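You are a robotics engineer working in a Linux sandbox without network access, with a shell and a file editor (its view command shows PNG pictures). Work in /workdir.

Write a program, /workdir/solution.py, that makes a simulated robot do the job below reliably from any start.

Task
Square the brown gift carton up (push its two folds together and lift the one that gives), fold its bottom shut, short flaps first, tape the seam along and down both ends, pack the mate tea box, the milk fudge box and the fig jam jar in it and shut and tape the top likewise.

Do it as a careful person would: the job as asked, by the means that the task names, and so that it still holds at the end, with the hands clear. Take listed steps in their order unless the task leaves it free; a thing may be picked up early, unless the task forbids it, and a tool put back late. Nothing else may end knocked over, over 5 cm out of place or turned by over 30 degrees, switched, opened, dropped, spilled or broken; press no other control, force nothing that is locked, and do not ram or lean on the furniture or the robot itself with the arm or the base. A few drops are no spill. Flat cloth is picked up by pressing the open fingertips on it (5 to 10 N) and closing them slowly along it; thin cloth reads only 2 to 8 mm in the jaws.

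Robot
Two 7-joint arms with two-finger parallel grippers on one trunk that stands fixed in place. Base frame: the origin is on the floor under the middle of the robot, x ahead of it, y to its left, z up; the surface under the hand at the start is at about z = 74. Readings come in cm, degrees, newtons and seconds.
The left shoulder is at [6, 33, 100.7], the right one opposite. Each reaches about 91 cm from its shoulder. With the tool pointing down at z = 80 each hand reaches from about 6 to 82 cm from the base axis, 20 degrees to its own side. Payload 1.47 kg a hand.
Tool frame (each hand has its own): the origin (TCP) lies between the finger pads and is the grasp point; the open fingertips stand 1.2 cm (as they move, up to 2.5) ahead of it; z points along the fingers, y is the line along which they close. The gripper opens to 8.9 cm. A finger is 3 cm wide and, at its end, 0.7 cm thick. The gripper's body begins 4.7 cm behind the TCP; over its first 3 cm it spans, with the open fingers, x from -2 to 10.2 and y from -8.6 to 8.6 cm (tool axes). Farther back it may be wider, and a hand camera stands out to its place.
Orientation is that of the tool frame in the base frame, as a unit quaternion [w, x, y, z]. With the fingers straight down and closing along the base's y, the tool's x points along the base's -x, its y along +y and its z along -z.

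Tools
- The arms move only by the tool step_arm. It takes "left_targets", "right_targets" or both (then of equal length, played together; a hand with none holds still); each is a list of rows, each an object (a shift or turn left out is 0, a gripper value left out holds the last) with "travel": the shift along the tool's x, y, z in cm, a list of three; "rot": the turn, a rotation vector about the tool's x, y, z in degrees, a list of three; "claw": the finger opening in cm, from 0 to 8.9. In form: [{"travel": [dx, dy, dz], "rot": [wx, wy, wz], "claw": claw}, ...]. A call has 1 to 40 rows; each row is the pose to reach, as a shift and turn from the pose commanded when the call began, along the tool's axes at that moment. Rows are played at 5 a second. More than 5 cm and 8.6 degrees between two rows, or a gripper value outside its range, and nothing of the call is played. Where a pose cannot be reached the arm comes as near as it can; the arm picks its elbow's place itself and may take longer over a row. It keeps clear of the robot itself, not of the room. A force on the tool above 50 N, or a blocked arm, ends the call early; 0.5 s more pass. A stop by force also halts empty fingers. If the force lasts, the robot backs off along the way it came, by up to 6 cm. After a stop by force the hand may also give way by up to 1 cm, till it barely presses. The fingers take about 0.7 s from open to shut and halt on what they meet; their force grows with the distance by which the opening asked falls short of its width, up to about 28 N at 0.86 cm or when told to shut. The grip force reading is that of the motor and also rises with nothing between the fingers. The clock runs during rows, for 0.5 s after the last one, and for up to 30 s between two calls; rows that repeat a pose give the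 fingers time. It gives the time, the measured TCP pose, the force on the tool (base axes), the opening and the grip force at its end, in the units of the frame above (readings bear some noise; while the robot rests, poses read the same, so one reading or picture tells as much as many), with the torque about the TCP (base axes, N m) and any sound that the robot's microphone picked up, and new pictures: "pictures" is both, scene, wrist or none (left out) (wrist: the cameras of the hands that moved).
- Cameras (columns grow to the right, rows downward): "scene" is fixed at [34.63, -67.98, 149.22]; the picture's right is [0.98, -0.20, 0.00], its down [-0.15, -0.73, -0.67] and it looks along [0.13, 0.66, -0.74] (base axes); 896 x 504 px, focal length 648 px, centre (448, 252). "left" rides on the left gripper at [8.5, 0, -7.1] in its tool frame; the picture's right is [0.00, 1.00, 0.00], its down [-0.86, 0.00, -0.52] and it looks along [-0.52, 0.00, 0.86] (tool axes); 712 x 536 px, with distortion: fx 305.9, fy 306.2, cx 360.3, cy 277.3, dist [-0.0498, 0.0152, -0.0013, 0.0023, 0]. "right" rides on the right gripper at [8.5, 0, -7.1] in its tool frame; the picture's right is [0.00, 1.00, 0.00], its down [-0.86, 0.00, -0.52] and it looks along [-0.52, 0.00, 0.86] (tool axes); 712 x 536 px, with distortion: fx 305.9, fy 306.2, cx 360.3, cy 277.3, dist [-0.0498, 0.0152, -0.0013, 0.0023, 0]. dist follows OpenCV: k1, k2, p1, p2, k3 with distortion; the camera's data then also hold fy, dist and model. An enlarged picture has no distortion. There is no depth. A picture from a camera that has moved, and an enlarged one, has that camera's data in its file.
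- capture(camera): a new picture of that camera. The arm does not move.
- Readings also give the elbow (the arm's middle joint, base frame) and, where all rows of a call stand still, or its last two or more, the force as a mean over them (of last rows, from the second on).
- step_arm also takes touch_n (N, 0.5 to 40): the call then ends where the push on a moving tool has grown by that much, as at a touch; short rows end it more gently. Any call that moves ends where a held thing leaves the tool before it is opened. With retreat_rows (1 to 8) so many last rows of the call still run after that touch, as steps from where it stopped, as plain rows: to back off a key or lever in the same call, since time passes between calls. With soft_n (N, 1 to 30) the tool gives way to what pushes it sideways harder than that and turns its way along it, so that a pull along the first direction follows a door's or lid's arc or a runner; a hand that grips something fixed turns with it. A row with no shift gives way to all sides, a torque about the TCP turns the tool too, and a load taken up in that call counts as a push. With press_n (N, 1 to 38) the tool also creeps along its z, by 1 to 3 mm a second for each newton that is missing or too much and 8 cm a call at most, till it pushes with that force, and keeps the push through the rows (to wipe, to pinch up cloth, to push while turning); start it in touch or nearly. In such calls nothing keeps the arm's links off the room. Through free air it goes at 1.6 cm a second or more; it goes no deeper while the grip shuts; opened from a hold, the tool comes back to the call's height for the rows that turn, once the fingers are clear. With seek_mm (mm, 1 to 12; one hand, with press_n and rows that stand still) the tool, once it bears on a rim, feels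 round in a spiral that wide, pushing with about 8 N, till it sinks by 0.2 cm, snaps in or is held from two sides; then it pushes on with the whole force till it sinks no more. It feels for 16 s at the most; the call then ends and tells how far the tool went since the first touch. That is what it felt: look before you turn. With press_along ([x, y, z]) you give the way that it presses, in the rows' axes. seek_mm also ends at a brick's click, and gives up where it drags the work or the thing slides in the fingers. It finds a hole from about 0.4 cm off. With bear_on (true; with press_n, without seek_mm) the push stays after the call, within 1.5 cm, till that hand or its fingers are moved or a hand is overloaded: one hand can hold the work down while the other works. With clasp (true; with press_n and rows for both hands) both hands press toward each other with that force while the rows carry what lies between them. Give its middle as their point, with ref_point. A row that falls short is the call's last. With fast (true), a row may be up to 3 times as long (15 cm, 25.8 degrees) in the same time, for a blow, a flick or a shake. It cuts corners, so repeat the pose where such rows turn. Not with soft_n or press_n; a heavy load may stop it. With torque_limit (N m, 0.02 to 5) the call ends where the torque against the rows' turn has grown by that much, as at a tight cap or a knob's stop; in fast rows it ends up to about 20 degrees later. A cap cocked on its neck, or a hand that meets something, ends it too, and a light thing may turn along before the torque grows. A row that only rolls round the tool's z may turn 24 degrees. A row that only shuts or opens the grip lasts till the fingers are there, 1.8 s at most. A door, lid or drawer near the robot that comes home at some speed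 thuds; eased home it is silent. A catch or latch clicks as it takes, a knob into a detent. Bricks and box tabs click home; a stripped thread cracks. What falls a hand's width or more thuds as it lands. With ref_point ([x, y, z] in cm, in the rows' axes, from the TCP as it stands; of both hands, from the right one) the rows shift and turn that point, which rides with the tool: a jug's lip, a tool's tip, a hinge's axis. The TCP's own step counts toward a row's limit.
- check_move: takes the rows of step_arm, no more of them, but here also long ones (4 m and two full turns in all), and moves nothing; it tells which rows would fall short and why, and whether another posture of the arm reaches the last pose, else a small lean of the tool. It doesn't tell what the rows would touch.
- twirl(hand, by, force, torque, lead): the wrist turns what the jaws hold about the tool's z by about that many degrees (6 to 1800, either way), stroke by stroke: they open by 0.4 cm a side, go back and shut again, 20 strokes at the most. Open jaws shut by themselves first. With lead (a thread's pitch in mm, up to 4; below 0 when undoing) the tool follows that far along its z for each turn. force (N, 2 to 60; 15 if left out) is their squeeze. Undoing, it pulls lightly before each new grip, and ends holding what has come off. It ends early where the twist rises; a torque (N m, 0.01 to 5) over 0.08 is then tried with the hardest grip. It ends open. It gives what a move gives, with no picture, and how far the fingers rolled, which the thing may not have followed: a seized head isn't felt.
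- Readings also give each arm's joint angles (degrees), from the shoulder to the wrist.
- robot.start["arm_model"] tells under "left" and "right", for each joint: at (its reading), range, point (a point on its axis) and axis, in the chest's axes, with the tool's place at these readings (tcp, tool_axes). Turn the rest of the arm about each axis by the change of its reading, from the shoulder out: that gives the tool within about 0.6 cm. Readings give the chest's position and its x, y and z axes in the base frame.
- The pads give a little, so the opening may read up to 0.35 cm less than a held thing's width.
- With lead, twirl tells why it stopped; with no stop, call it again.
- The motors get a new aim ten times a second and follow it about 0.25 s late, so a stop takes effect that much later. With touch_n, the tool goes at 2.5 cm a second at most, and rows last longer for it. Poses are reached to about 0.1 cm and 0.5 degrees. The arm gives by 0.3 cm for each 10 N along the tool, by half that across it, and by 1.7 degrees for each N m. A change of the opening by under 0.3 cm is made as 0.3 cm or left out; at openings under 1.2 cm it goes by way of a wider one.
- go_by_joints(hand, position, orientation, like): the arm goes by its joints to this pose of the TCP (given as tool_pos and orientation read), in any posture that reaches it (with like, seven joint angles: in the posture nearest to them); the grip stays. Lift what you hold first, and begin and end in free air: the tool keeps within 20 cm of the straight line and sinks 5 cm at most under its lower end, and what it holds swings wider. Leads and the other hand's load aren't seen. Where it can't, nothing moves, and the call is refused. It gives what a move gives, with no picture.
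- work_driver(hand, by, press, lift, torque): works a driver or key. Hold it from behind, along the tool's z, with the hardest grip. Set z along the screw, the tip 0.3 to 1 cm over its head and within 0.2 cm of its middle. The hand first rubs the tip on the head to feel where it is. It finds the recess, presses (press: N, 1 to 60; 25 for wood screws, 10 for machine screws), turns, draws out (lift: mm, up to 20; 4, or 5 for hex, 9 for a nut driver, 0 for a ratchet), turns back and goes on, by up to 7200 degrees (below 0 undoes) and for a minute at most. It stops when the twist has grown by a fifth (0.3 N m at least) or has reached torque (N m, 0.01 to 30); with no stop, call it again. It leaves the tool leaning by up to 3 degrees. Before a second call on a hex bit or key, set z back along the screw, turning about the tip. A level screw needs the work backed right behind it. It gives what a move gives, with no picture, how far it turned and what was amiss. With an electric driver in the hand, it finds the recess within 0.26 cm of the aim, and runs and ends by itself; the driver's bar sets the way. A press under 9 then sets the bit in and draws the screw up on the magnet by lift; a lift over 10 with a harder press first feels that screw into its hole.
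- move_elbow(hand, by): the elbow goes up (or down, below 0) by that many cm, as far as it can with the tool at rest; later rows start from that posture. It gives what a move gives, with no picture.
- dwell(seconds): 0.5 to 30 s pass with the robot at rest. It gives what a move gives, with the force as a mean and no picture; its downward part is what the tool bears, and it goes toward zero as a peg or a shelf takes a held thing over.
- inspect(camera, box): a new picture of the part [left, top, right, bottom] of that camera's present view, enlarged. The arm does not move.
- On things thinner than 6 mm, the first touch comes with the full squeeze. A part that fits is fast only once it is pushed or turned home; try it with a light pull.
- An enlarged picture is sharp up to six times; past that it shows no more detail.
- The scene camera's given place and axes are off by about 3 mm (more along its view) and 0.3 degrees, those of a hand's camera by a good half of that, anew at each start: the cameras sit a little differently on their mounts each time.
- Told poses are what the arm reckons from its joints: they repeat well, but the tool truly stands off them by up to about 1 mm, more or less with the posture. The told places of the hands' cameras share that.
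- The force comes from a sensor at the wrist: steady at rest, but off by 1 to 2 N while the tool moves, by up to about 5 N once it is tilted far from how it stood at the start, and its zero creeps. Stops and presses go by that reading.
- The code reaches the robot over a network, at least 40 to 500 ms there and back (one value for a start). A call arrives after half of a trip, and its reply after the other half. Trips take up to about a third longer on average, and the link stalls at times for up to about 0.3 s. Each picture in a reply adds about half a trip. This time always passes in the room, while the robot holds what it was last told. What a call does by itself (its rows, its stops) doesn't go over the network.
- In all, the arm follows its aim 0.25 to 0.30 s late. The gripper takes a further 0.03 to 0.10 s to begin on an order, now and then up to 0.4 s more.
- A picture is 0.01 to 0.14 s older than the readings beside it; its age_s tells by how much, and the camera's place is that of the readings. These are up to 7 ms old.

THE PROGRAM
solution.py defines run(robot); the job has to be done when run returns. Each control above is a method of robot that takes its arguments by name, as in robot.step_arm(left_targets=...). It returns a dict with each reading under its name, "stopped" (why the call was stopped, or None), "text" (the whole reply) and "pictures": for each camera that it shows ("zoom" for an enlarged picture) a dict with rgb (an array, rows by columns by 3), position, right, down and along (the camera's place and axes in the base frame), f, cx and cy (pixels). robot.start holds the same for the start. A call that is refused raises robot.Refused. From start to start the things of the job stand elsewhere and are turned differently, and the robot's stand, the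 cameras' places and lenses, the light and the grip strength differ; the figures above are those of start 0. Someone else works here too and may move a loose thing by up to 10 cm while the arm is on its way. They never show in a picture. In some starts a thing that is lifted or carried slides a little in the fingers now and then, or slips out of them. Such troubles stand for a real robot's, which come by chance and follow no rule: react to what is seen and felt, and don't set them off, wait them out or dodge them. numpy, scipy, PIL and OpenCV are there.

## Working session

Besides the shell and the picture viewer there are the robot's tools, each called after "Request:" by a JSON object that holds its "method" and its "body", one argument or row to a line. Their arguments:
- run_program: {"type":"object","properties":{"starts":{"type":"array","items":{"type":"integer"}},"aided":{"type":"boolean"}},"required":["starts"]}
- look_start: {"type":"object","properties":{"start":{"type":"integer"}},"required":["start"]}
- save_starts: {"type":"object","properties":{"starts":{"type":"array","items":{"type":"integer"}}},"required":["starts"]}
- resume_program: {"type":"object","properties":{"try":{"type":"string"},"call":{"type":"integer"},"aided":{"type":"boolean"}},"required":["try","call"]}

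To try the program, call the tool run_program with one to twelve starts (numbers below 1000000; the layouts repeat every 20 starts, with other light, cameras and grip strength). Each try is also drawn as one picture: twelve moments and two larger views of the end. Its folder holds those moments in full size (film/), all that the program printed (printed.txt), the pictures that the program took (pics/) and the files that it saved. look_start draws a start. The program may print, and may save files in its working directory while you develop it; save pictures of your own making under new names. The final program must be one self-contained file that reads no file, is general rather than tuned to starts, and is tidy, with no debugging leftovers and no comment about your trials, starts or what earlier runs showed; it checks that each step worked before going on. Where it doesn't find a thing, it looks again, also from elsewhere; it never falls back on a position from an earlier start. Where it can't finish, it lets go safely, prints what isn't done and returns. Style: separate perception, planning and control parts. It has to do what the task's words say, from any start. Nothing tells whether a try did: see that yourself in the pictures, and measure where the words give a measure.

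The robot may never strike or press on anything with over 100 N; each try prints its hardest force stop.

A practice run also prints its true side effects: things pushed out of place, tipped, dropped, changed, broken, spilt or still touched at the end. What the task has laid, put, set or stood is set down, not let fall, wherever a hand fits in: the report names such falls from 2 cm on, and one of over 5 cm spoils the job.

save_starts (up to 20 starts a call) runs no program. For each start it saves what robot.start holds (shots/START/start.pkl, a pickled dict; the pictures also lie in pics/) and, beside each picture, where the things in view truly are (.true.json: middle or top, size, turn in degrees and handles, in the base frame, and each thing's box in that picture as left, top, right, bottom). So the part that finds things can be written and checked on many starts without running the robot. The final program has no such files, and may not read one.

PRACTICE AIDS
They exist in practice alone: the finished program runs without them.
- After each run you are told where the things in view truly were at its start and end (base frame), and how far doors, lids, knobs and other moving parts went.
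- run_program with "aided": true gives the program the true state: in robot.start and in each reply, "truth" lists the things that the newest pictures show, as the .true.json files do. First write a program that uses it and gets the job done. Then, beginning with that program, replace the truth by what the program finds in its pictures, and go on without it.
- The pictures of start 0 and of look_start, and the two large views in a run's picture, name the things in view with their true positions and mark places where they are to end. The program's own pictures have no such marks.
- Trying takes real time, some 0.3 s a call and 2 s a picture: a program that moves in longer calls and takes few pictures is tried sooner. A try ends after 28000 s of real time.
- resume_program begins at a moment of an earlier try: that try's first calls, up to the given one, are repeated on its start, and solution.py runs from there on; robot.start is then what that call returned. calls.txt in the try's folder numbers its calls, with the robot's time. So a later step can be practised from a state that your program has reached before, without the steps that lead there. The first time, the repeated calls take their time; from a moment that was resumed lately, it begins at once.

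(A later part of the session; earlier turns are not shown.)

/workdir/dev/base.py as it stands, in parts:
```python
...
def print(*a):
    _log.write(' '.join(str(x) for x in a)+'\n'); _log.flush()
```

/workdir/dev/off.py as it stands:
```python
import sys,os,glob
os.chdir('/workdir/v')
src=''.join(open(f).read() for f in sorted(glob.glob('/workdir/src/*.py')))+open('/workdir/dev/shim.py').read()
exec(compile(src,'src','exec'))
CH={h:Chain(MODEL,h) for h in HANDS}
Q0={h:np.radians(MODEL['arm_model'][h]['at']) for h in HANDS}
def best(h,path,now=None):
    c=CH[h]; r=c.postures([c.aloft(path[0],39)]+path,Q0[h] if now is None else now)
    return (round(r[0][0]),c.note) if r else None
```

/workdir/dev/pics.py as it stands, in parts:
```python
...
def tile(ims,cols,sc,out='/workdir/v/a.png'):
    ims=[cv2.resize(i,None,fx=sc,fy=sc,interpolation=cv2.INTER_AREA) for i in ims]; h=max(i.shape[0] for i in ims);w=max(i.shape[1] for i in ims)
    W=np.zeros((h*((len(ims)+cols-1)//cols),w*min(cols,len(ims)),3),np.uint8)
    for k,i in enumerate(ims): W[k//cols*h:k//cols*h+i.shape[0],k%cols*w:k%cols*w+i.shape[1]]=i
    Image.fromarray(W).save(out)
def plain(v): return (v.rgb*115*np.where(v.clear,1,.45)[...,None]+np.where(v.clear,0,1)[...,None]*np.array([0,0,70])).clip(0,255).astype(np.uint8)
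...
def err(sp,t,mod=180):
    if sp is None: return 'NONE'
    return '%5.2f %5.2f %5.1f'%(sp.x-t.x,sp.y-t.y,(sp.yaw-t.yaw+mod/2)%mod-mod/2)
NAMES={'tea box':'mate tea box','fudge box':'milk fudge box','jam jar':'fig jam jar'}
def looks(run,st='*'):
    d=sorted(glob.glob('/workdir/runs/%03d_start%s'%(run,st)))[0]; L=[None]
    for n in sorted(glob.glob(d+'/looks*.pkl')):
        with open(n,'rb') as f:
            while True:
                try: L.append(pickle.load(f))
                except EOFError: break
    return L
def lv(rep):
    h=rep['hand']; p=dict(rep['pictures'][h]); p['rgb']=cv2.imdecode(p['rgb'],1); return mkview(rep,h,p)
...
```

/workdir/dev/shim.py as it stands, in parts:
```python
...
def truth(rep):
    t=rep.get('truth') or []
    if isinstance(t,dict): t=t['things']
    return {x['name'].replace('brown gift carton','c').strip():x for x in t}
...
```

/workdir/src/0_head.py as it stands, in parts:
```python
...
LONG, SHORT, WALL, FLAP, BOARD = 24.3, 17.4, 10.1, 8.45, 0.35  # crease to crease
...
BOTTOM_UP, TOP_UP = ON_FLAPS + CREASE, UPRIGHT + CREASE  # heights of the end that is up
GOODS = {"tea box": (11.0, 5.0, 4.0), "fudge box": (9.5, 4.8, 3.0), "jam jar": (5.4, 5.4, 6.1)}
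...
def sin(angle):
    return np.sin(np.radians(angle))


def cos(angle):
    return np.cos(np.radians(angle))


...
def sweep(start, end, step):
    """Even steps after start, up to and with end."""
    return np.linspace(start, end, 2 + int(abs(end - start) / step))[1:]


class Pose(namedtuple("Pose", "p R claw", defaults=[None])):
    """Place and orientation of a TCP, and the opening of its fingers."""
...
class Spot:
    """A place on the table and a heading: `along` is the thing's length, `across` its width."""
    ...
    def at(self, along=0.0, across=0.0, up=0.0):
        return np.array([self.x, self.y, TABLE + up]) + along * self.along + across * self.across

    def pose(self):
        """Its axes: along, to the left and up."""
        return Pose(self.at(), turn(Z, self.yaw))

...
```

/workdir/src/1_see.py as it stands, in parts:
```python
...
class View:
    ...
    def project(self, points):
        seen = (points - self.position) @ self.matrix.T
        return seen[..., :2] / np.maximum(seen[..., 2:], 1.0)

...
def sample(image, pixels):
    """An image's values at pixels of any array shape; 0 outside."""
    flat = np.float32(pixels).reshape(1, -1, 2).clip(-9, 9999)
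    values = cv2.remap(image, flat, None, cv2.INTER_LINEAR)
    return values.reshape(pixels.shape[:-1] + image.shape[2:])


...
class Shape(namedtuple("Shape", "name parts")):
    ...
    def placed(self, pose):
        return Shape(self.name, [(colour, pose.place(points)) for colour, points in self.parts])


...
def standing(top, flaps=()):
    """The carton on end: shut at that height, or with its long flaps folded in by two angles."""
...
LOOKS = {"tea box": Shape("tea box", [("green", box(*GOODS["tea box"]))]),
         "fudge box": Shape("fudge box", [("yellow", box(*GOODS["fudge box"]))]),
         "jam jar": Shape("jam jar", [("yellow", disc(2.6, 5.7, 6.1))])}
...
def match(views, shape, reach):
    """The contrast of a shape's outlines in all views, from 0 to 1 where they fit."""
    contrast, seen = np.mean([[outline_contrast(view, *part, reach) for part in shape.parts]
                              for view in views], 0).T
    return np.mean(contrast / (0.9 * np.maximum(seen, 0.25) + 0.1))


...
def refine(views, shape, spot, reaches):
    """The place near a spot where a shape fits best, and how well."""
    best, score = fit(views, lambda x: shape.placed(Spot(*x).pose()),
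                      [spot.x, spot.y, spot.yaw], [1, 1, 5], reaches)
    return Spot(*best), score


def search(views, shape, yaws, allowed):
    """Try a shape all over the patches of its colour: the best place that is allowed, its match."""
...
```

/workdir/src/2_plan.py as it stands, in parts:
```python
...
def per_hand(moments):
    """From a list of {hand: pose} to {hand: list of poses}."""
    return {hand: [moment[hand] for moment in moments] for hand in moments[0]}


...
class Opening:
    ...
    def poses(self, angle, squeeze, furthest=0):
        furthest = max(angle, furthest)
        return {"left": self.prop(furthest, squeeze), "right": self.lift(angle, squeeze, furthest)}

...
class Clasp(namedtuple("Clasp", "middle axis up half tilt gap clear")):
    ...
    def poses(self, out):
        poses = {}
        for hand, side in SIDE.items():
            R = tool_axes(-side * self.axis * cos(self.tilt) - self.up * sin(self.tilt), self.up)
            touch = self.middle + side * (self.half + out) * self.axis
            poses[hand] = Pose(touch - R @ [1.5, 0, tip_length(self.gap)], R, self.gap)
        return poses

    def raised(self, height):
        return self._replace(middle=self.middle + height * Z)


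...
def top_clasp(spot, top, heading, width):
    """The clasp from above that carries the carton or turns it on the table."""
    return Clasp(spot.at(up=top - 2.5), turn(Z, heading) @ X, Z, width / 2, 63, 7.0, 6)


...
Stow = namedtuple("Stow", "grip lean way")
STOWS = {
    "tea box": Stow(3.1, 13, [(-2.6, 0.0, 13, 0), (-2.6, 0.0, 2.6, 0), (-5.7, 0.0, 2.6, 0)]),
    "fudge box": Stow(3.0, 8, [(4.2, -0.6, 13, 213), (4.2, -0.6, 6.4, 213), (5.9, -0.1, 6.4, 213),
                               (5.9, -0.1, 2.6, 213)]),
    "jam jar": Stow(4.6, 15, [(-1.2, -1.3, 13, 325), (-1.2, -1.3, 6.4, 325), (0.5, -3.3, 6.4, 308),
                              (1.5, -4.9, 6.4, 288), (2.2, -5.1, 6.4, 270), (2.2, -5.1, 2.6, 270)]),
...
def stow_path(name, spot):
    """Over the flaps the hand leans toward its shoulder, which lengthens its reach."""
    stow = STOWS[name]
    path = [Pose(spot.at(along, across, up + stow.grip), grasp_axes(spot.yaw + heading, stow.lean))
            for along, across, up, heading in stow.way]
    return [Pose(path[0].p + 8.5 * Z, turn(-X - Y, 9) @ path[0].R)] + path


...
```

View /workdir/v/a.png

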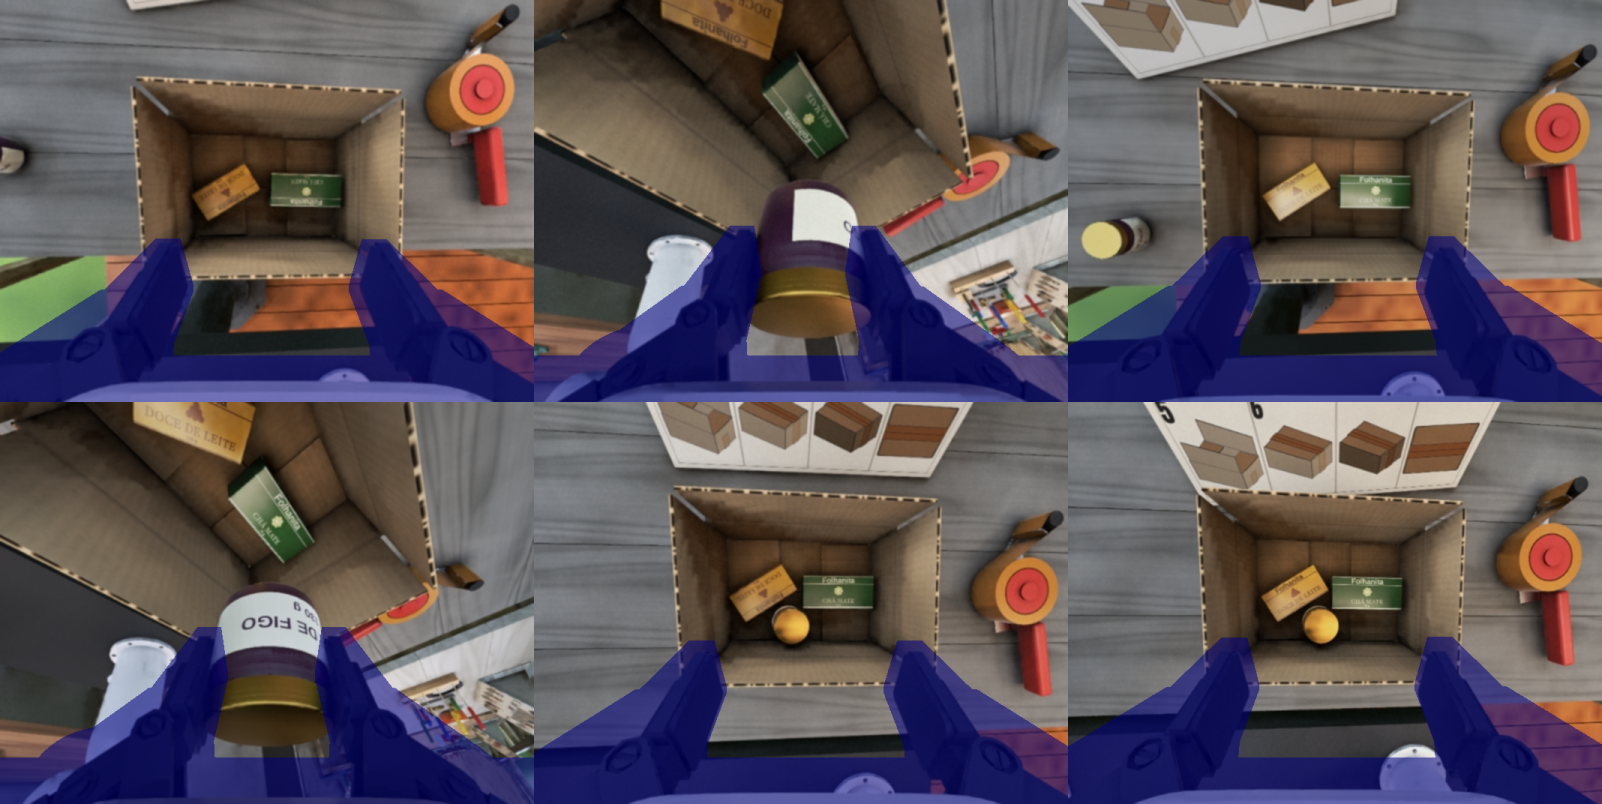

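```bash
cd /workdir
cat > dev/lay.py <<'E'
import numpy as np,sys
from scipy.optimize import differential_evolution
s=lambda a:np.sin(np.radians(a)); c=lambda a:np.cos(np.radians(a))
def tip(g): return 1.2+1.3*np.sqrt(1-(g/8.9)**2)
def hand(g):
    e=np.interp(g,[0,5.5,8.9],[5.2,7.6,8.8]); P=[]
    for y,z in ((g/2+.7,tip(g)),(g/2,tip(g)),(g/2+1.3,tip(g)-1),(g/2+1.3,0),(g/2+1.5,-1.5),(g/2+3,-3.2),(e,-6.7)):
        P+=[(x,k*y,z) for x in(-1.5,1.5) for k in(1,-1)]
    P+=[(x,y,-4.7) for x in(-2,2.7) for y in(-4.5,4.5)]+[(x,y,-14) for x in(-3,3) for y in(-4.5,4.5)]
    P+=[(-5.4,y,z) for y in(-2.5,2.5) for z in(-8,-11.6)]+[(11,y,z) for y in(-1.3,1.3) for z in(-6.3,-9.7)]
    return np.array(P)
def place(P,a,cc,up,h,l):
    # along, across(=far), up ; heading h measured from along toward -across
    t=np.array([c(h),-s(h),0]); z=-np.array([0,0,1])*c(l)-t*s(l); x=t*c(l)-np.array([0,0,1])*s(l); y=np.cross(z,x)
    return np.array([a,cc,up])+P@np.array([x,y,z])
def room(Q): return min((11.98-abs(Q[:,0])).min(),(8.52-abs(Q[:,1])).min())
def sd(Q,ctr,h,L,W):
    t=np.array([c(h),-s(h)]); n=np.array([s(h),c(h)]); d=Q[:,:2]-ctr
    u=abs(d@t)-L/2; v=abs(d@n)-W/2
    return np.hypot(np.maximum(u,0),np.maximum(v,0))+np.minimum(np.maximum(u,v),0)
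def rect(ctr,h,L,W):
    t=np.array([c(h),-s(h)]); n=np.array([s(h),c(h)])
    return np.array([ctr+t*L/2*i+n*W/2*j for i in(-1,-.5,0,.5,1) for j in(-1,1)]+[ctr+t*L/2*i for i in(-1,1)])
G=[(11,5,4,3.1),(9.5,4.8,3,3.0)]
HP=[hand(5.9),hand(5.7),hand(6.2)]
def margins(x):
    m={}; B=[]
    for k in(0,1):
        a,cc,h,l,o=x[5*k:5*k+5]; L,W,H,g=G[k]
        Q=place(HP[k],a,cc,.7+g,h,l); ctr=np.array([a,cc])-o*np.array([c(h),-s(h)])
        m['h%d'%k]=room(Q[Q[:,2]<19.2]); R=rect(ctr,h,L,W); m['w%d'%k]=room(R)+.2
        for (c2,h2,L2,W2,H2,R2) in B:
            m['bb']=min(sd(R,c2,h2,L2,W2).min(),sd(R2,ctr,h,L,W).min())+.2
            m['fb']=np.maximum(sd(Q,c2,h2,L2,W2),Q[:,2]-H2-.7+.5).min()+.2
        B.append((ctr,h,L,W,H,R))
    a,cc,h,l,g=x[10:]
    Q=place(HP[2],a,cc,.4+g,h,l); m['h2']=room(Q[Q[:,2]<19.2]); m['w2']=8.52-abs(cc)-2.7
    for k,(c2,h2,L2,W2,H2,R2) in enumerate(B):
        m['j%d'%k]=sd(np.array([[a,cc]]),c2,h2,L2,W2)[0]-2.7+.1
        m['jf%d'%k]=np.maximum(sd(Q,c2,h2,L2,W2),Q[:,2]-H2-.7+.7).min()+.2
    return m
if __name__=='__main__':
  for off in(0,2):
    for name,hs in (('tR fL j315',((-9,0),(295,365),(0,9),(175,245),(295,340))),('tR fL j225',((-9,0),(295,365),(0,9),(175,245),(200,245))),('tL fR j315',((0,9),(175,245),(-9,0),(295,365),(295,340)))):
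        b=[hs[0],(-4,4),hs[1],(-10,22),(0,off+1e-3),hs[2],(-4,4),hs[3],(-10,22),(0,off+1e-3),(-2,2),(-5,0),hs[4],(-10,22),(3.5,5.4)]
        r=differential_evolution(lambda x:-min(margins(x).values()),b,maxiter=150,popsize=8,seed=1,tol=1e-3,polish=False)
        print(off,name,round(-r.fun,2),r.x.round(1).tolist(),flush=True)
E
time python3 dev/lay.py
```

```text
0 tR fL j315 0.65 [-5.0, 0.5, 325.7, -0.1, 0.0, 6.2, -0.0, 212.4, 7.8, 0.0, 1.7, -4.0, 302.3, 16.2, 5.4]
0 tR fL j225 0.65 [-5.3, 0.0, 326.4, 5.7, 0.0, 6.2, -0.1, 210.1, 7.3, 0.0, -1.0, -4.0, 237.7, 16.2, 4.8]
0 tL fR j315 0.65 [5.4, 0.1, 214.1, 1.0, 0.0, -6.0, -0.4, 327.3, 10.1, 0.0, 1.0, -4.0, 302.5, 15.8, 4.7]
2 tR fL j315 0.64 [-4.7, 0.7, 324.5, -3.9, 0.8, 5.1, 0.6, 213.8, -0.9, 1.4, 1.7, -4.0, 303.3, 16.6, 4.6]
2 tR fL j225 0.65 [-4.9, 0.6, 324.6, -3.6, 0.6, 5.4, -0.5, 218.3, 2.2, 0.3, -1.2, -4.0, 237.7, 16.1, 4.9]
2 tL fR j315 0.63 [4.2, 0.7, 217.3, -7.7, 1.6, -6.0, -0.0, 328.3, 9.3, 0.1, -0.3, -3.2, 304.0, 10.1, 5.4]
real	0m47.287s
user	0m47.393s
sys	0m0.047s
```

```bash
cd /workdir && cat > dev/lay2.py <<'E'
exec(open('/workdir/dev/lay.py').read().split("if __name__")[0])
def room(Q):
    give=np.clip(Q[:,2]-10.4,0,9)*0.1+0.25*(Q[:,2]>9.5) if Q.shape[1]>2 else 0
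    return min((11.98-abs(Q[:,0])+give).min(),(8.52-abs(Q[:,1])+give).min())
for off,g in((0,(3.3,3.5)),(1.5,(3.3,3.5))):
    for name,hs in (('tR fL j315',((-9,0),(295,365),(0,9),(175,245),(270,340))),('tR0 fL j315',((-9,0),(358,360),(0,9),(175,245),(270,340))),('tL fR j315',((0,9),(175,245),(-9,0),(295,365),(270,340)))):
        b=[hs[0],(-4,4),hs[1],(-10,22),(0,off+1e-3),hs[2],(-4,4),hs[3],(-10,22),(0,off+1e-3),(-2,2),(-6,0),hs[4],(-10,25),g]
        r=differential_evolution(lambda x:-min(margins(x).values())-0.02*np.mean(np.minimum(list(margins(x).values()),1.5)),b,maxiter=220,popsize=8,seed=1,tol=1e-3,polish=False)
        print(off,name,round(-r.fun,2),r.x.round(1).tolist(),{k:round(float(v),1) for k,v in margins(r.x).items()},flush=True)
E
time python3 dev/lay2.py
```

```text
0 tR fL j315 0.78 [-5.0, 0.5, 326.3, -2.1, 0.0, 6.1, 0.0, 199.2, 5.5, 0.0, 1.0, -5.1, 270.0, 14.6, 3.5] {'h0': 1.2, 'w0': 1.2, 'h1': 0.8, 'w1': 0.8, 'bb': 0.8, 'fb': 4.4, 'h2': 0.8, 'w2': 0.8, 'j0': 2.8, 'jf0': 1.5, 'j1': 1.5, 'jf1': 1.5}
0 tR0 fL j315 0.78 [-5.8, 0.0, 359.7, 14.4, 0.0, 6.0, 0.2, 205.8, 3.1, 0.0, 1.8, -5.1, 270.0, 14.6, 3.5] {'h0': 1.0, 'w0': 0.8, 'h1': 0.8, 'w1': 0.9, 'bb': 1.2, 'fb': 3.1, 'h2': 0.8, 'w2': 0.8, 'j0': 0.8, 'jf0': 1.2, 'j1': 1.6, 'jf1': 1.2}
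0 tL fR j315 0.78 [5.4, 0.1, 193.7, -0.7, 0.0, -6.1, 0.1, 327.2, 6.3, 0.0, -0.9, -5.1, 270.0, 14.6, 3.5] {'h0': 0.8, 'w0': 0.8, 'h1': 1.0, 'w1': 0.8, 'bb': 0.8, 'fb': 2.7, 'h2': 0.8, 'w2': 0.8, 'j0': 1.5, 'jf0': 1.4, 'j1': 2.1, 'jf1': 1.3}
1.5 tR fL j315 0.78 [-4.6, 0.9, 327.3, -8.0, 0.9, 5.6, 0.1, 179.9, 18.0, 0.9, -1.3, -5.1, 270.0, 14.6, 3.5] {'h0': 0.9, 'w0': 0.9, 'h1': 1.0, 'w1': 0.9, 'bb': 1.3, 'fb': 2.3, 'h2': 0.8, 'w2': 0.8, 'j0': 1.7, 'jf0': 0.9, 'j1': 1.5, 'jf1': 1.5}
1.5 tR0 fL j315 0.78 [-5.2, 0.2, 359.8, 15.6, 0.7, 6.0, 0.2, 211.7, 4.2, 0.1, 1.5, -5.1, 270.0, 14.6, 3.5] {'h0': 0.8, 'w0': 0.8, 'h1': 1.0, 'w1': 0.8, 'bb': 1.3, 'fb': 2.8, 'h2': 0.8, 'w2': 0.8, 'j0': 0.8, 'jf0': 1.2, 'j1': 1.8, 'jf1': 1.1}
1.5 tL fR j315 0.78 [4.9, 0.6, 214.0, -3.0, 0.6, -5.8, 0.0, 357.7, 3.6, 0.8, 0.7, -5.1, 270.0, 14.6, 3.5] {'h0': 1.2, 'w0': 0.8, 'h1': 1.0, 'w1': 0.8, 'bb': 1.5, 'fb': 4.2, 'h2': 0.8, 'w2': 0.8, 'j0': 1.9, 'jf0': 1.0, 'j1': 1.1, 'jf1': 1.5}
real	2m43.843s
user	2m42.655s
sys	0m0.111s
```

```bash
cd /workdir && cat runs/041_start1/log.txt | sed -E 's/ [lrfb][bt]-?[0-9]+\b//g; s/ +/ /g; s/\[ /[/g' | cut -c1-260 | head -48; grep -h "site" runs/041_*/log.txt | sed 's/np.float64//g'; grep -h -A1 'squared\|stayed\|came down' runs/041_start6/log.txt | cut -c1-200 | head -5; head -8 runs/041_start6/log.txt | cut -c1-220
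```

```text
== square the carton up t0 call 0
 #2 carton (54.58 -16.97 107.0) 6.0 [0.83] err 0.18 -0.17 -1.0 
 site (49.50 -21.00 90.0) (39.0, 82.0, -59.5, 7.5)
 #4 close carton (54.88 -16.88 108.9) [0.63] err 0.48 -0.08 0.9 RW2 BW178 LW2
 squeezed -1.15 18.8
 #6 carton (58.18 -27.91 107.8) 66.0 [0.72 0.72] err 0.08 -0.21 0.8 RW65 BW115 LW65
TROUBLE it has not stayed square t95 call 53 L F[0.4 0.8 0.6] g8.87 R F[0. -0.1 0.4] g8.87 RW65 BW115 LW65 | [58.1, -27.7, 74.2] y-73.0 t0
== square the carton up t95 call 53
 #8 carton (58.19 -27.91 107.8) 66.0 [0.72 0.72 0.72] err 0.09 -0.21 0.8 RW65 BW115 LW65
 #10 close carton (58.19 -27.96 107.2) [0.69] err 
 #12 carton (59.63 -32.40 107.9) 88.0 [0.74 0.3 ] err 0.13 -0.30 -0.1 RW87 BW93 LW87
== stand it bottom up t166 call 86
 #14 carton (59.65 -32.41 107.9) 88.0 [0.74 0.5 ] err 0.15 -0.31 -0.1 RW87 BW93 LW87
 squeezed -0.39 9.0
 set down [array([0.18, 0.35, -0. ]), array([0.01, -0.68, 0.07])] [-0.3 2.3 1.2] [0.3 -1.6 0.5]
 #16 carton (49.78 -20.06 89.0) 85.0 [0.75 0.44] err 0.28 -0.06 -1.0 RW86 BW94 LW86
 squeezed -0.22 7.2
 set down [array([0.24, 0.44, -0.05]), array([-0. , -0.41, 0.03])] [1.9 3.8 0.5] [0.1 -1.9 0.9]
 #18 carton (49.58 -21.08 89.8) [1. -2.] [0.45 0.78] err 0.08 -0.03 0.8 
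== shut the bottom and tape one half t293 call 153
 #20 carton (49.59 -21.08 89.7) [1. -2.] [0.78] err 0.10 -0.03 0.7 
 #21 carton (49.91 -21.06 89.8) [0.8] err -0.09 -0.21 -1.2 RW88 BW92 LW88
 tape [0. -0. -0.1 0. -0. 0.1 0. 0.1 0. 0. 0.1 0. 0. 0. 0. ]
 #22 tape gun flat (66.43 -61.89 10.2) [0.88] err 
 #23 close tape gun (66.39 -62.00 10.6) [0.86] err 0.22 0.01 0.6 tilt 0 z76.9
 seat [0. 0. 0.3] 0.89
 found [-0.11 -9.85 1.41] [-0.2 0.2 1.2]
 found [-0.06 -13.58 -5.28] [-0.1 -1.1 0. ]
 pushes [7.0, 6.1, 5.9, 6.3, 6.6, 7.8, 7.6, 8.6, 9.7, 8.5, 9.2, 8.3, 7.7] 2.2 [-0.2 3.9 10.7]
 seat [0.1 -0.1 0.7] 0.89
 seat [0.1 0.1 1.3] 0.89
 seat [0. 0. 1.2] 0.89
 laid back [-0.01 -0.19 0.02] 2.2
 #29 carton (49.93 -21.09 89.9) [0.8] err -0.07 -0.24 -1.1 RW88 BW92 LW88
 tape [1.7 1.9 1.9 1.2 1. 0.9 0.9 0.9 0.9 1. 1.1 0.1 0. 0. 0. ]
== see the tape gun back in its place t528 call 253
 #30 tape gun flat (66.62 -62.10 10.5) [0.88] err 
== turn it round and tape the bottom's other half t528 call 254
 #32 carton (50.05 -21.15 90.7) [0.75] err 0.16 -0.30 -0.3 RW88 BW92 LW88
 check right right hand would fall short: row 1, 2, 3, 4, 5, 6, 7, 8, 9, 10, 11 (row 1: the arm would meet the robot's body; short by 2.9 cm and 29.0 degrees; no clear posture reaches the last pose from here; it does with the tool turned by [3.0, -14.0, -5.0] 
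TROUBLE the right arm cannot reach what it has to t545 call 270 L F[0.1 0.9 1. ] g6.99 R F[0.6 -0.4 0. ] g8.87 RW88 BW92 LW88 | [41.2, -21.0, 87.6] y-89.0 t90
== turn it round and tape the bottom's other half t552 call 272
 #34 carton (50.04 -21.18 90.8) [0.76] err 0.14 -0.33 -0.2 RW88 BW92 LW88
 check right right hand would fall short: row 1, 2, 3, 4, 5, 6, 7, 8, 9, 10, 11 (row 1: the arm would meet the robot's body; short by 2.9 cm and 29.0 degrees; no clear posture reaches the last pose from here; it does with the tool turned by [3.0, -14.0, -5.0] 
TROUBLE the right arm cannot reach what it has to t576 call 293 L F[0.3 1.2 1.1] g6.99 R F[0. -0.2 0.1] g8.87 RW88 BW92 LW88 | [41.2, -21.0, 87.6] y-89.0 t90
== turn it round and tape the bottom's other half t584 call 295
 #36 carton (50.01 -21.16 90.7) [0.76] err 0.11 -0.31 -0.3 RW88 BW92 LW88
 check right right hand would fall short: row 1, 2, 3, 4, 5, 6, 7, 8, 9, 10, 11 (row 1: the arm would meet the robot's body; short by 2.8 cm and 30.0 degrees; no clear posture reaches the last pose from here; it does with the tool turned by [3.0, -14.0, -5.0] 
   site (49.50 -21.00 90.0) (39.0, 82.0, -59.5, 7.5)
   site (40.50 -17.00 90.0) (19.0, 58.0, -47.0, 9.0)
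   site (46.00 -17.50 90.0) (29.0, 72.0, -48.0, 9.0)
   site (46.00 -15.00 90.0) (19.5, 65.0, -42.5, 18.0)
   site (46.00 -21.00 90.0) (19.0, 68.0, -52.5, 1.5)
   site (46.00 -21.00 90.0) (19.0, 64.0, -52.5, 6.0)
   site (46.00 -21.00 90.0) (29.0, 78.0, -52.0, 5.0)
   site (46.00 -18.25 90.0) (34.0, 80.0, -47.5, 7.0)
   site (46.00 -15.00 90.0) (34.0, 76.0, -52.5, 25.0)
   site (46.00 -21.00 90.0) (29.5, 74.5, -52.5, 5.5)
TROUBLE a finger came down on something t50 call 27 L F[-0.1  0.1 -0.3] g0.00 R F[-0.3  0.2  0.5] g0.00 RW2 BW178 LW2 lb0 rb-0 fb0 bb0 lt0 rt-0 ft0 bt0 | [57.9, -9.8, 74.2] y-97.0 t0
== square the carton up t76 call 31
== square the carton up t0 call 0
   #2 carton (57.49 -10.00 83.2) 3.0 [0.86] err -0.41 -0.20 0.2 
   site (46.00 -18.25 90.0) (34.0, 80.0, -47.5, 7.0)
   #4 close carton (57.96 -9.89 84.2)  [0.68] err 0.06 -0.09 1.2 RW2 BW178 LW2
TROUBLE a finger came down on something t50 call 27 L F[-0.1  0.1 -0.3] g0.00 R F[-0.3  0.2  0.5] g0.00 RW2 BW178 LW2 lb0 rb-0 fb0 bb0 lt0 rt-0 ft0 bt0 | [57.9, -9.8, 74.2] y-97.0 t0
== square the carton up t76 call 31
   #6 carton (57.50 -10.00 83.2) 3.0 [0.86 0.86 0.42] err -0.40 -0.20 0.2 
   #8 close carton (57.94 -9.95 84.4)  [0.66] err 0.04 -0.15 1.4 RW2 BW178 LW2
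```

```bash
cd /workdir && cat > /tmp/a.py <<'E'
exec(open('/workdir/dev/off.py').read())
def prev(clasps):
    first,last=clasps[0],clasps[-1]
    return per_hand([first.raised(first.clear).poses(4), first.poses(3)]+[c.poses(0) for c in clasps[::2]+[last]]+[last.poses(3.5), last.raised(last.clear).poses(3.5)])
def sc(h,path):
    r=best(h,path); return r[0] if r else -999
for x,y in ((50,-21),(50,-15),(46,-18),(37,-21),(37,-15)):
  for top in (BOTTOM_UP,TOP_UP):
    out=[]
    for lo,hi in ((45,135),(50,140),(55,145),(60,150)):
        o=[]
        for a,b,w in ((90,hi,LONG),(lo,hi,SHORT),(lo,90,LONG)):
            p=prev([top_clasp(Spot(x,y,0),top,h,w) for h in [a,*sweep(a,b,7)]])
            o.append('%d/%d'%(sc('left',p['left']),sc('right',p['right'])))
        out.append('%d: '%lo+' '.join(o))
    print(x,y,round(top),' | '.join(out),flush=True)
E
time python3 /tmp/a.py
```

```text
50 -21 19 45: -13/-19 -999/-29 -999/-33 | 50: -12/-25 -45/-26 -999/-26 | 55: -12/-37 -20/-25 -21/-19 | 60: -12/-999 -13/-26 -12/-11
50 -21 10 45: -23/-15 -999/-38 -999/-40 | 50: -23/-21 -25/-32 -27/-32 | 55: -23/-26 -21/-25 -16/-25 | 60: -23/-33 -20/-24 -11/-17
50 -15 19 45: -13/-16 -32/-31 -999/-36 | 50: -13/-22 -18/-28 -23/-30 | 55: -13/-32 -15/-27 -14/-24 | 60: -13/-999 -14/-27 -9/-17
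50 -15 10 45: -30/-14 -30/-42 -28/-45 | 50: -32/-17 -28/-36 -17/-38 | 55: -33/-22 -26/-31 -11/-30 | 60: -32/-30 -24/-25 -11/-22
46 -18 19 45: -13/-12 -18/-40 -23/-46 | 50: -13/-13 -15/-35 -13/-39 | 55: -13/-16 -14/-30 -9/-32 | 60: -13/-21 -14/-25 -8/-25
46 -18 10 45: -33/-14 -28/-50 -17/-56 | 50: -32/-15 -26/-44 -11/-48 | 55: -32/-16 -25/-38 -10/-39 | 60: -33/-19 -25/-31 -10/-32
37 -21 19 45: -11/-13 -14/-64 -8/-65 | 50: -12/-15 -14/-56 -7/-57 | 55: -12/-16 -13/-50 -7/-50 | 60: -13/-17 -13/-43 -6/-43
37 -21 10 45: -28/-16 -33/-133 -12/-119 | 50: -28/-17 -34/-140 -11/-122 | 55: -29/-19 -33/-65 -11/-66 | 60: -29/-21 -32/-54 -10/-54
37 -15 19 45: -21/-10 -17/-72 -7/-85 | 50: -18/-11 -14/-62 -7/-69 | 55: -15/-12 -13/-56 -6/-58 | 60: -16/-13 -14/-49 -6/-51
37 -15 10 45: -32/-19 -36/-138 -11/-124 | 50: -30/-19 -36/-139 -11/-119 | 55: -28/-19 -37/-137 -10/-119 | 60: -28/-20 -34/-63 -10/-71
real	0m36.101s
user	0m35.884s
sys	0m0.061s
```

```bash
cd /workdir && python3 - <<'E'
s=open('/tmp/a.py').read()
s=s.replace("((50,-21),(50,-15),(46,-18),(37,-21),(37,-15))","((37,-21),(37,-15),(41,-17),(48,-21))").replace("((45,135),(50,140),(55,145),(60,150))","((57,147),(62,152),(66,156),(70,160))")
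open('/tmp/b.py','w').write(s)
E
time python3 /tmp/b.py
```

```text
37 -21 19 57: -12/-17 -13/-47 -7/-47 | 62: -13/-17 -13/-41 -6/-41 | 66: -13/-18 -13/-36 -6/-35 | 70: -13/-19 -13/-31 -6/-30
37 -21 10 57: -29/-20 -32/-59 -10/-60 | 62: -29/-22 -32/-51 -10/-51 | 66: -30/-22 -31/-45 -10/-45 | 70: -30/-22 -29/-40 -10/-40
37 -15 19 57: -16/-13 -13/-53 -6/-55 | 62: -16/-14 -14/-47 -6/-48 | 66: -16/-15 -14/-42 -6/-42 | 70: -17/-15 -14/-37 -6/-37
37 -15 10 57: -28/-19 -36/-76 -10/-119 | 62: -28/-20 -34/-59 -9/-62 | 66: -29/-21 -36/-51 -9/-53 | 70: -29/-22 -35/-45 -9/-46
41 -17 19 57: -12/-14 -14/-41 -7/-43 | 62: -12/-16 -13/-35 -7/-36 | 66: -12/-16 -13/-30 -6/-30 | 70: -12/-17 -13/-26 -6/-25
41 -17 10 57: -30/-17 -36/-50 -9/-53 | 62: -31/-17 -34/-43 -8/-45 | 66: -31/-17 -34/-38 -8/-39 | 70: -31/-19 -33/-33 -8/-32
48 -21 19 57: -12/-27 -14/-23 -12/-21 | 62: -12/-37 -13/-23 -9/-13 | 66: -12/-999 -12/-26 -8/-9 | 70: -12/-999 -13/-31 -8/-9
48 -21 10 57: -25/-23 -22/-28 -11/-27 | 62: -25/-28 -21/-24 -10/-20 | 66: -25/-33 -21/-23 -10/-14 | 70: -25/-40 -21/-27 -9/-9
real	0m31.139s
user	0m30.880s
sys	0m0.085s
```

```bash
cd /workdir && cat > /tmp/c.py <<'E'
exec(open('/workdir/dev/off.py').read())
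def sc(h,path):
    r=best(h,path); return r[0] if r else -999
alts={'old':STOWS['jam jar'],
 'low2.2':Stow(3.4, 15, [(-1.2, -1.3, 14, 325), (-1.2, -1.3, 5.8, 325), (0.5, -3.3, 5.8, 308),(1.5, -4.9, 5.8, 288), (2.2, -5.1, 5.8, 270), (2.2, -5.1, 2.6, 270)]),
 'low1.4':Stow(3.4, 15, [(-1.2, -1.3, 14, 325), (-1.2, -1.3, 5.8, 325), (0.2, -3.3, 5.8, 308),(1.0, -4.9, 5.8, 288), (1.4, -5.1, 5.8, 270), (1.4, -5.1, 2.6, 270)]),
 'low0.6':Stow(3.4, 15, [(-1.2, -1.3, 14, 325), (-1.2, -1.3, 5.8, 325), (0.0, -3.3, 5.8, 308),(0.4, -4.9, 5.8, 288), (0.6, -5.1, 5.8, 270), (0.6, -5.1, 2.6, 270)])}
for k,st in alts.items():
    STOWS['jam jar']=st
    print(k,[sc('left',stow_path('jam jar',Spot(x,y,90))) for x,y in ((52,-23),(50,-21),(46,-21),(46,-15),(37,-21),(37,-15))],flush=True)
for k,st in {'tea':STOWS['tea box']}.items():
    print(k,[sc('left',stow_path('tea box',Spot(x,y,90))) for x,y in ((52,-23),(50,-21),(46,-21),(46,-15),(37,-21),(37,-15))],flush=True)
for h in (213,205):
    STOWS['fudge box']=Stow(3.0, 8, [(4.2, -0.6, 13, h), (4.2, -0.6, 6.4, h), (5.9, -0.1, 6.4, h),(5.9, -0.1, 2.6, h)])
    print(h,[sc('left',stow_path('fudge box',Spot(x,y,90))) for x,y in ((52,-23),(50,-21),(46,-21),(46,-15),(37,-21),(37,-15))],flush=True)
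E
time python3 /tmp/c.py
```

```text
old [-45, -18, -11, -9, -8, -7]
low2.2 [-45, -18, -11, -9, -8, -7]
low1.4 [-999, -19, -12, -9, -8, -7]
low0.6 [-999, -22, -13, -9, -9, -7]
tea [-999, -19, -11, -9, -13, -7]
213 [-999, -22, -13, -7, -7, -6]
205 [-999, -22, -12, -7, -7, -5]
real	0m6.265s
user	0m6.302s
sys	0m0.077s
```

```bash
cd /workdir && cat > dev/lay3.py <<'E'
exec(open('/workdir/dev/lay.py').read().split("if __name__")[0])
def gaps(Q): return np.minimum(11.98-abs(Q[:,0]),8.52-abs(Q[:,1]))
def margins(x):
    m={}; B=[]
    for k in(0,1):
        a,cc,h,l,o=x[5*k:5*k+5]; L,W,H,g=G[k]
        Q=place(HP[k],a,cc,.7+g,h,l); ctr=np.array([a,cc])-o*np.array([c(h),-s(h)])
        d=gaps(Q); m['k%d'%k]=d[:-8].min(); m['c%d'%k]=d[-8:].min()-.5; R=rect(ctr,h,L,W); m['w%d'%k]=room(R)-.2
        for (c2,h2,L2,W2,H2,R2) in B:
            m['bb']=min(sd(R,c2,h2,L2,W2).min(),sd(R2,ctr,h,L,W).min())
            m['fb']=np.maximum(sd(Q,c2,h2,L2,W2),Q[:,2]-H2-.7+.5).min()
        B.append((ctr,h,L,W,H,R))
    a,cc,h,l,g=x[10:]
    Q=place(HP[2],a,cc,.4+g,h,l); d=gaps(Q); m['k2']=d[:-8].min()+.1; m['c2']=d[-8:].min()+.2; m['w2']=8.52-abs(cc)-2.7-.4
    for k,(c2,h2,L2,W2,H2,R2) in enumerate(B):
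        m['j%d'%k]=sd(np.array([[a,cc]]),c2,h2,L2,W2)[0]-2.7
        m['jf%d'%k]=np.maximum(sd(Q,c2,h2,L2,W2),Q[:,2]-H2-.7+.7).min()
    return m
if __name__=='__main__':
  i=int(sys.argv[1])
  for off,g in((0,(3.4,3.6)),(1.5,(3.4,3.6))):
    for name,hs in (('tR fL j315',((-9,0),(295,365),(0,9),(175,245),(270,340))),('tL fR j315',((0,9),(175,245),(-9,0),(295,365),(270,340))))[i:i+1]:
        b=[hs[0],(-4,4),hs[1],(-5,22),(0,off+1e-3),hs[2],(-4,4),hs[3],(-5,22),(0,off+1e-3),(-1.8,1.8),(-6,0),hs[4],(-5,25),g]
        r=differential_evolution(lambda x:-min(margins(x).values())-0.1*np.mean(np.minimum(list(margins(x).values()),1.3)),b,maxiter=400,popsize=8,seed=1,tol=1e-3,polish=False)
        print(off,name,r.x.round(1).tolist(),{k:round(float(v),1) for k,v in margins(r.x).items()},flush=True)
E
python3 dev/lay3.py 0 > /tmp/o0 & python3 dev/lay3.py 1 > /tmp/o1; wait; cat /tmp/o0 /tmp/o1; grep -h "left the tool" runs/041_*/printed.txt | cut -c1-150
```

```text
0 tR fL j315 [-5.3, -0.2, 325.3, 2.7, 0.0, 6.0, -0.2, 195.0, 11.8, 0.0, 0.4, -4.9, 270.0, 14.0, 3.5] {'k0': 1.3, 'c0': 0.6, 'w0': 0.6, 'k1': 0.6, 'c1': 1.3, 'w1': 0.6, 'bb': 0.7, 'fb': 3.4, 'k2': 1.8, 'c2': 0.6, 'w2': 0.6, 'j0': 1.9, 'jf0': 0.9, 'j1': 0.8, 'jf1': 1.0}
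1.5 tR fL j315 [-5.1, 0.2, 325.8, 0.2, 0.1, 5.2, -0.4, 208.8, 7.8, 0.8, 0.2, -4.9, 270.0, 14.0, 3.6] {'k0': 1.1, 'c0': 0.6, 'w0': 0.7, 'k1': 1.1, 'c1': 1.3, 'w1': 0.6, 'bb': 0.6, 'fb': 3.8, 'k2': 1.8, 'c2': 0.6, 'w2': 0.6, 'j0': 1.9, 'jf0': 0.9, 'j1': 1.2, 'jf1': 0.6}
0 tL fR j315 [5.2, -0.1, 208.6, 6.6, 0.0, -6.4, 0.2, 359.9, 12.0, 0.0, 0.1, -4.9, 270.0, 14.0, 3.6] {'k0': 0.8, 'c0': 1.2, 'w0': 0.6, 'k1': 0.6, 'c1': 1.4, 'w1': 0.6, 'bb': 0.8, 'fb': 3.4, 'k2': 1.8, 'c2': 0.6, 'w2': 0.6, 'j0': 1.3, 'jf0': 0.7, 'j1': 0.6, 'jf1': 1.3}
1.5 tL fR j315 [5.2, -0.3, 214.1, 3.7, 0.1, -5.9, -1.0, 326.4, 15.5, 0.0, 1.6, -4.8, 291.9, 17.7, 3.6] {'k0': 1.2, 'c0': 0.7, 'w0': 0.6, 'k1': 1.3, 'c1': 0.6, 'w1': 0.6, 'bb': 0.5, 'fb': 2.6, 'k2': 0.5, 'c2': 0.5, 'w2': 0.7, 'j0': 0.5, 'jf0': 0.9, 'j1': 2.2, 'jf1': 0.5}
Trying to pack the jam jar: a move was stopped: stopped in row 4 (left hand): the held thing left the tool; the commanded pose is now the measured one
Trying to turn it round and tape the bottom's other half: a move was stopped: stopped in row 15 (right hand): the held thing left the tool; the comman
Trying to turn it round and tape the top's other half: a move was stopped: stopped in row 2 (right hand): the held thing left the tool; the commanded 
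Trying to turn it round and tape the bottom's other half: a move was stopped: stopped in row 1 (right hand): the held thing left the tool; the command
```

```bash
cd /workdir && cat > /tmp/a.py <<'E'
import re,glob,numpy as np,collections
D=collections.defaultdict(list)
for f in sorted(glob.glob('/workdir/runs/041_*/log.txt')):
    step=''; S=collections.defaultdict(list)
    for l in open(f):
        if l.startswith('=='): step=l[3:].split(' t')[0]+('T' if 'top' in l else 'B' if 'bottom' in l else '')
        m=re.match(r'\s+#\d+ carton \(.*?\) (\[.*?\])?\s*([\d.]*)\s*\[(.*?)\] err (\S+) (\S+) (\S+)',l)
        if m and ('tape' in step or 'shut' in step or 'turn' in step or 'pack' in step):
            k=('top' if step[-1]=='T' or 'pack' in step else 'bot')+(' open' if m.group(1) else ' shut')
            S[k].append([float(m.group(i)) for i in(4,5,6)])
    print(f[-20:-8],' | '.join('%s %s'%(k,np.median(v,0).round(2)) for k,v in sorted(S.items())))
E
python3 /tmp/a.py
cat > /tmp/b.py <<'E'
exec(open('/workdir/dev/pics.py').read())
for st in (1,2,3,5,6,7,8,10,11):
    L=looks(41,st)
    for i in range(1,len(L)):
        r=L[i]
        if r['hand']=='left' and abs(r['left_tool_pos'][2]-103.8)<.4 and r['left_tool_pos'][1]<-8:
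            v=lv(r); T=truth(r); c=T['c']; t=min((Spot(*Spot(*c['centre'][:2],c['yaw']).at(0,k*8.7)[:2],c['yaw']%180) for k in(1,-1)),key=lambda s:-s.x)
            sp,sc=refine([v],standing(TOP_UP,(0,0)),Spot(t.x-.4,t.y,t.yaw),(6,2.5))
            o=''
            for n in GOODS:
                g=T.get(NAMES[n])
                s,q=search([v],LOOKS[n].placed(Pose(0.6*Z,np.eye(3))),[0] if 'jar' in n else range(0,180,30),lambda s:abs((s.at()-sp.at())@sp.along)<11 and abs((s.at()-sp.at())@sp.across)<7.5)
                inside=g and abs(g['centre'][1]-t.y)<12
                o+=' | %s %.2f %s'%('IN ' if inside else 'out',q,err(s,Spot(*g['centre'][:2],g['yaw'])) if inside else '')
            print(st,i,err(sp,t),'%.2f'%sc,o,flush=True)
E
python3 /tmp/b.py
```

```text
s/041_start1 bot open [ 0.1  -0.03  0.7 ] | bot shut [ 0.14 -0.3  -0.3 ]
/041_start10 bot open [-0.22 -0.28 -0.6 ] | bot shut [-0.1 -0.2 -0.6] | top open [-0.2   0.11  0.1 ] | top shut [-0.08 -0.28  0.2 ]
/041_start11 bot open [-0.32 -0.48  0.2 ] | bot shut [-0.47 -0.04 -0.25] | top open [-0.33 -0.28  0.2 ]
/041_start19 bot open [ 0.  -0.3 -0.5] | bot shut [-0.12 -0.09 -1.4 ]
s/041_start2 bot open [-0.17 -0.01  1.2 ] | bot shut [-0.29 -0.03 -0.45] | top open [-0.1   0.42  0.5 ] | top shut [-0.33  0.01  0.3 ]
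s/041_start3 bot open [-0.35 -0.44 -0.6 ] | bot shut [-0.5  -0.24 -0.9 ] | top open [-0.38  0.24 -1.  ] | top shut [-0.55 -0.23 -0.7 ]
s/041_start5 bot open [-0.3   0.16 -0.3 ] | bot shut [-0.14  0.08 -0.4 ] | top open [-0.32  0.34  0.  ] | top shut [-0.28 -0.02 -0.05]
s/041_start6 bot open [-0.36 -0.16 -1.3 ] | bot shut [-0.24 -0.15 -0.75] | top open [-0.45  0.26 -0.4 ]
s/041_start7 bot open [-0.19 -0.24 -1.8 ] | bot shut [-0.12 -0.09 -1.1 ] | top open [-0.28  0.08 -1.25] | top shut [-0.33 -0.37 -0.3 ]
s/041_start8 bot open [ 0.04 -0.46 -0.9 ] | bot shut [ 0.23 -0.13 -0.9 ] | top open [-0.01 -0.07 -0.65] | top shut [ 0.1  -0.52  0.1 ]
2 56 -0.01  0.27   0.7 0.77  | IN  0.46  0.83 -0.36  -9.6 | out 0.00  | out 0.00 
2 66  0.02  0.25   0.7 0.77  | IN  0.44  1.29 -0.60 -12.9 | IN  0.50 -0.13 -0.26   1.7 | out 0.44 
2 72 -0.01  0.28   0.8 0.76  | IN  0.43 -0.87 -0.44  10.6 | IN  0.48 -0.07 -0.21   0.8 | IN  0.56  0.07 -0.45 -70.5
3 61 -0.03  0.38  -0.5 0.70  | IN  0.78 -0.19 -0.16   0.1 | out 0.00  | out 0.00 
3 67  0.01  0.42  -0.3 0.67  | IN  0.77 -0.22 -0.16   0.4 | IN  0.61 -0.00  0.14  -0.4 | out 0.41 
3 83  0.05  0.39  -0.5 0.59  | IN  0.76 -0.20 -0.18   0.2 | IN  0.64  0.11  0.13  -0.5 | IN  0.37  6.18  2.15  26.3
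5 56  0.08  0.47   0.3 0.74  | IN  0.51  0.09  0.07   0.7 | out 0.00  | out 0.21 
5 62  0.14  0.48   0.4 0.74  | IN  0.52  0.13  0.00   1.4 | IN  0.52  0.05  0.12   1.1 | out 0.51 
5 73  0.18  0.55   0.4 0.67  | IN  0.52  0.06  0.08   1.0 | IN  0.51  0.08  0.07   1.0 | IN  0.81  0.17 -0.19 -66.0
6 60  0.31  0.23   0.3 0.73  | IN  0.60  0.02 -0.29   0.9 | out 0.00  | out 0.00 
6 66  0.33  0.26   0.3 0.73  | IN  0.60  0.05 -0.29   0.9 | IN  0.00 NONE | out 0.00 
7 56 -0.08  0.47   0.0 0.78  | IN  0.72 -0.14  0.09   0.0 | out 0.00  | out 0.00 
7 62 -0.12  0.48   0.1 0.77  | IN  0.70 -0.20  0.14   0.4 | IN  0.65 -0.13  0.12  -0.1 | out 0.36 
7 68 -0.12  0.50   0.0 0.77  | IN  0.68 -0.19  0.17   0.6 | IN  0.64 -0.08  0.12  -0.3 | IN  0.37  3.79  6.46  67.1
8 63 -0.09  0.43   0.3 0.79  | IN  0.50 -0.33 -0.02   1.9 | out 0.00  | out 0.32 
8 69 -0.08  0.45   0.2 0.79  | IN  0.50 -0.35  0.07   1.9 | IN  0.00 NONE | out 0.28 
8 75 -0.08  0.41   0.2 0.80  | IN  0.50 -0.32  0.05   1.8 | IN  0.00 NONE | IN  0.29  5.04 -5.51  11.5
10 57 -0.18  0.51   1.1 0.76  | IN  0.49 -0.21  0.17   1.6 | out 0.00  | out 0.00 
10 63 -0.17  0.50   1.1 0.75  | IN  0.46 -0.24  0.10   2.1 | IN  0.56 -0.04  0.24   0.9 | out 0.54 
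10 69 -0.20  0.50   0.9 0.76  | IN  0.47 -0.19  0.10   1.8 | IN  0.55 -0.05  0.24   1.1 | IN  0.75 -0.07 -0.08  38.4
11 56  0.02  0.14  -0.2 0.72  | IN  0.59 -0.07 -0.19   1.1 | out 0.00  | out 0.00 
11 62  0.07  0.17  -0.2 0.69  | IN  0.60 -0.08 -0.07   1.4 | IN  0.60  0.32  0.01  -0.4 | out 0.61 
```

```bash
cd /workdir && cat > /tmp/b.py <<'E'
exec(open('/workdir/dev/pics.py').read())
ims=[];keepv=[]
for st,i in ((2,72),(3,83),(5,73),(6,66),(7,68),(8,75),(10,69),(11,62)):
    L=looks(41,st); r=L[i]; v=lv(r); T=truth(r); c=T['c']
    t=min((Spot(*Spot(*c['centre'][:2],c['yaw']).at(0,k*8.7)[:2],c['yaw']%180) for k in(1,-1)),key=lambda s:-s.x)
    u,w=v.project(t.at()).astype(int)
    ims.append(plain(v)[w-100:w+100,u-135:u+135])
    o=''
    for n,h in(('tea box',4.7),('fudge box',3.7),('jam jar',6.6)):
        g=T.get(NAMES[n])
        if g and abs(g['centre'][1]-t.y)<12:
            P=Spot(*g['centre'][:2],g['yaw']).pose().place(np.array([[a,b,h] for a in np.linspace(-1,1,7)*(GOODS[n][0]/2-1) for b in np.linspace(-1,1,5)*1.6]))
            o+=' %s %s'%(n[:3],np.median(sample(v.hsv,v.project(P)),0).round(2))
    P=np.array([t.at(a,b,.7) for a in range(-10,11) for b in (5,6,7)])
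    print(st,o,'floor',np.percentile(sample(v.hsv,v.project(P)),[50,95],0).round(2).tolist())
tile(ims,4,1.5)
E
python3 /tmp/b.py
```

```text
2  tea [80.52  0.33  0.75] fud [33.82  0.65  1.52] jam [34.27  0.7   1.68] floor [[28.48, 0.56, 0.71], [29.91, 0.59, 0.82]]
3  tea [97.92  0.49  0.5 ] fud [33.35  0.81  0.97] jam [31.83  0.74  1.08] floor [[27.7, 0.59, 0.54], [28.73, 0.66, 0.62]]
5  tea [77.82  0.26  1.14] fud [36.89  0.55  1.7 ] jam [40.47  0.66  1.94] floor [[28.66, 0.52, 0.87], [29.73, 0.55, 0.95]]
6  tea [81.    0.36  0.69] fud [31.15  0.69  1.31] floor [[27.54, 0.6, 0.63], [29.05, 0.64, 0.71]]
7  tea [92.37  0.4   0.69] fud [33.29  0.77  1.17] jam [33.66  0.72  1.95] floor [[28.79, 0.55, 0.76], [29.81, 0.59, 0.89]]
8  tea [78.41  0.32  0.8 ] fud [31.05  0.61  1.5 ] jam [32.44  0.73  1.83] floor [[28.09, 0.56, 0.64], [28.92, 0.61, 0.72]]
10  tea [79.65  0.32  0.88] fud [34.87  0.62  1.67] jam [37.    0.69  1.82] floor [[29.11, 0.54, 0.79], [30.39, 0.58, 0.9]]
11  tea [81.69  0.26  1.19] fud [38.59  0.37  1.76] floor [[27.06, 0.52, 1.02], [29.02, 0.53, 1.12]]
```

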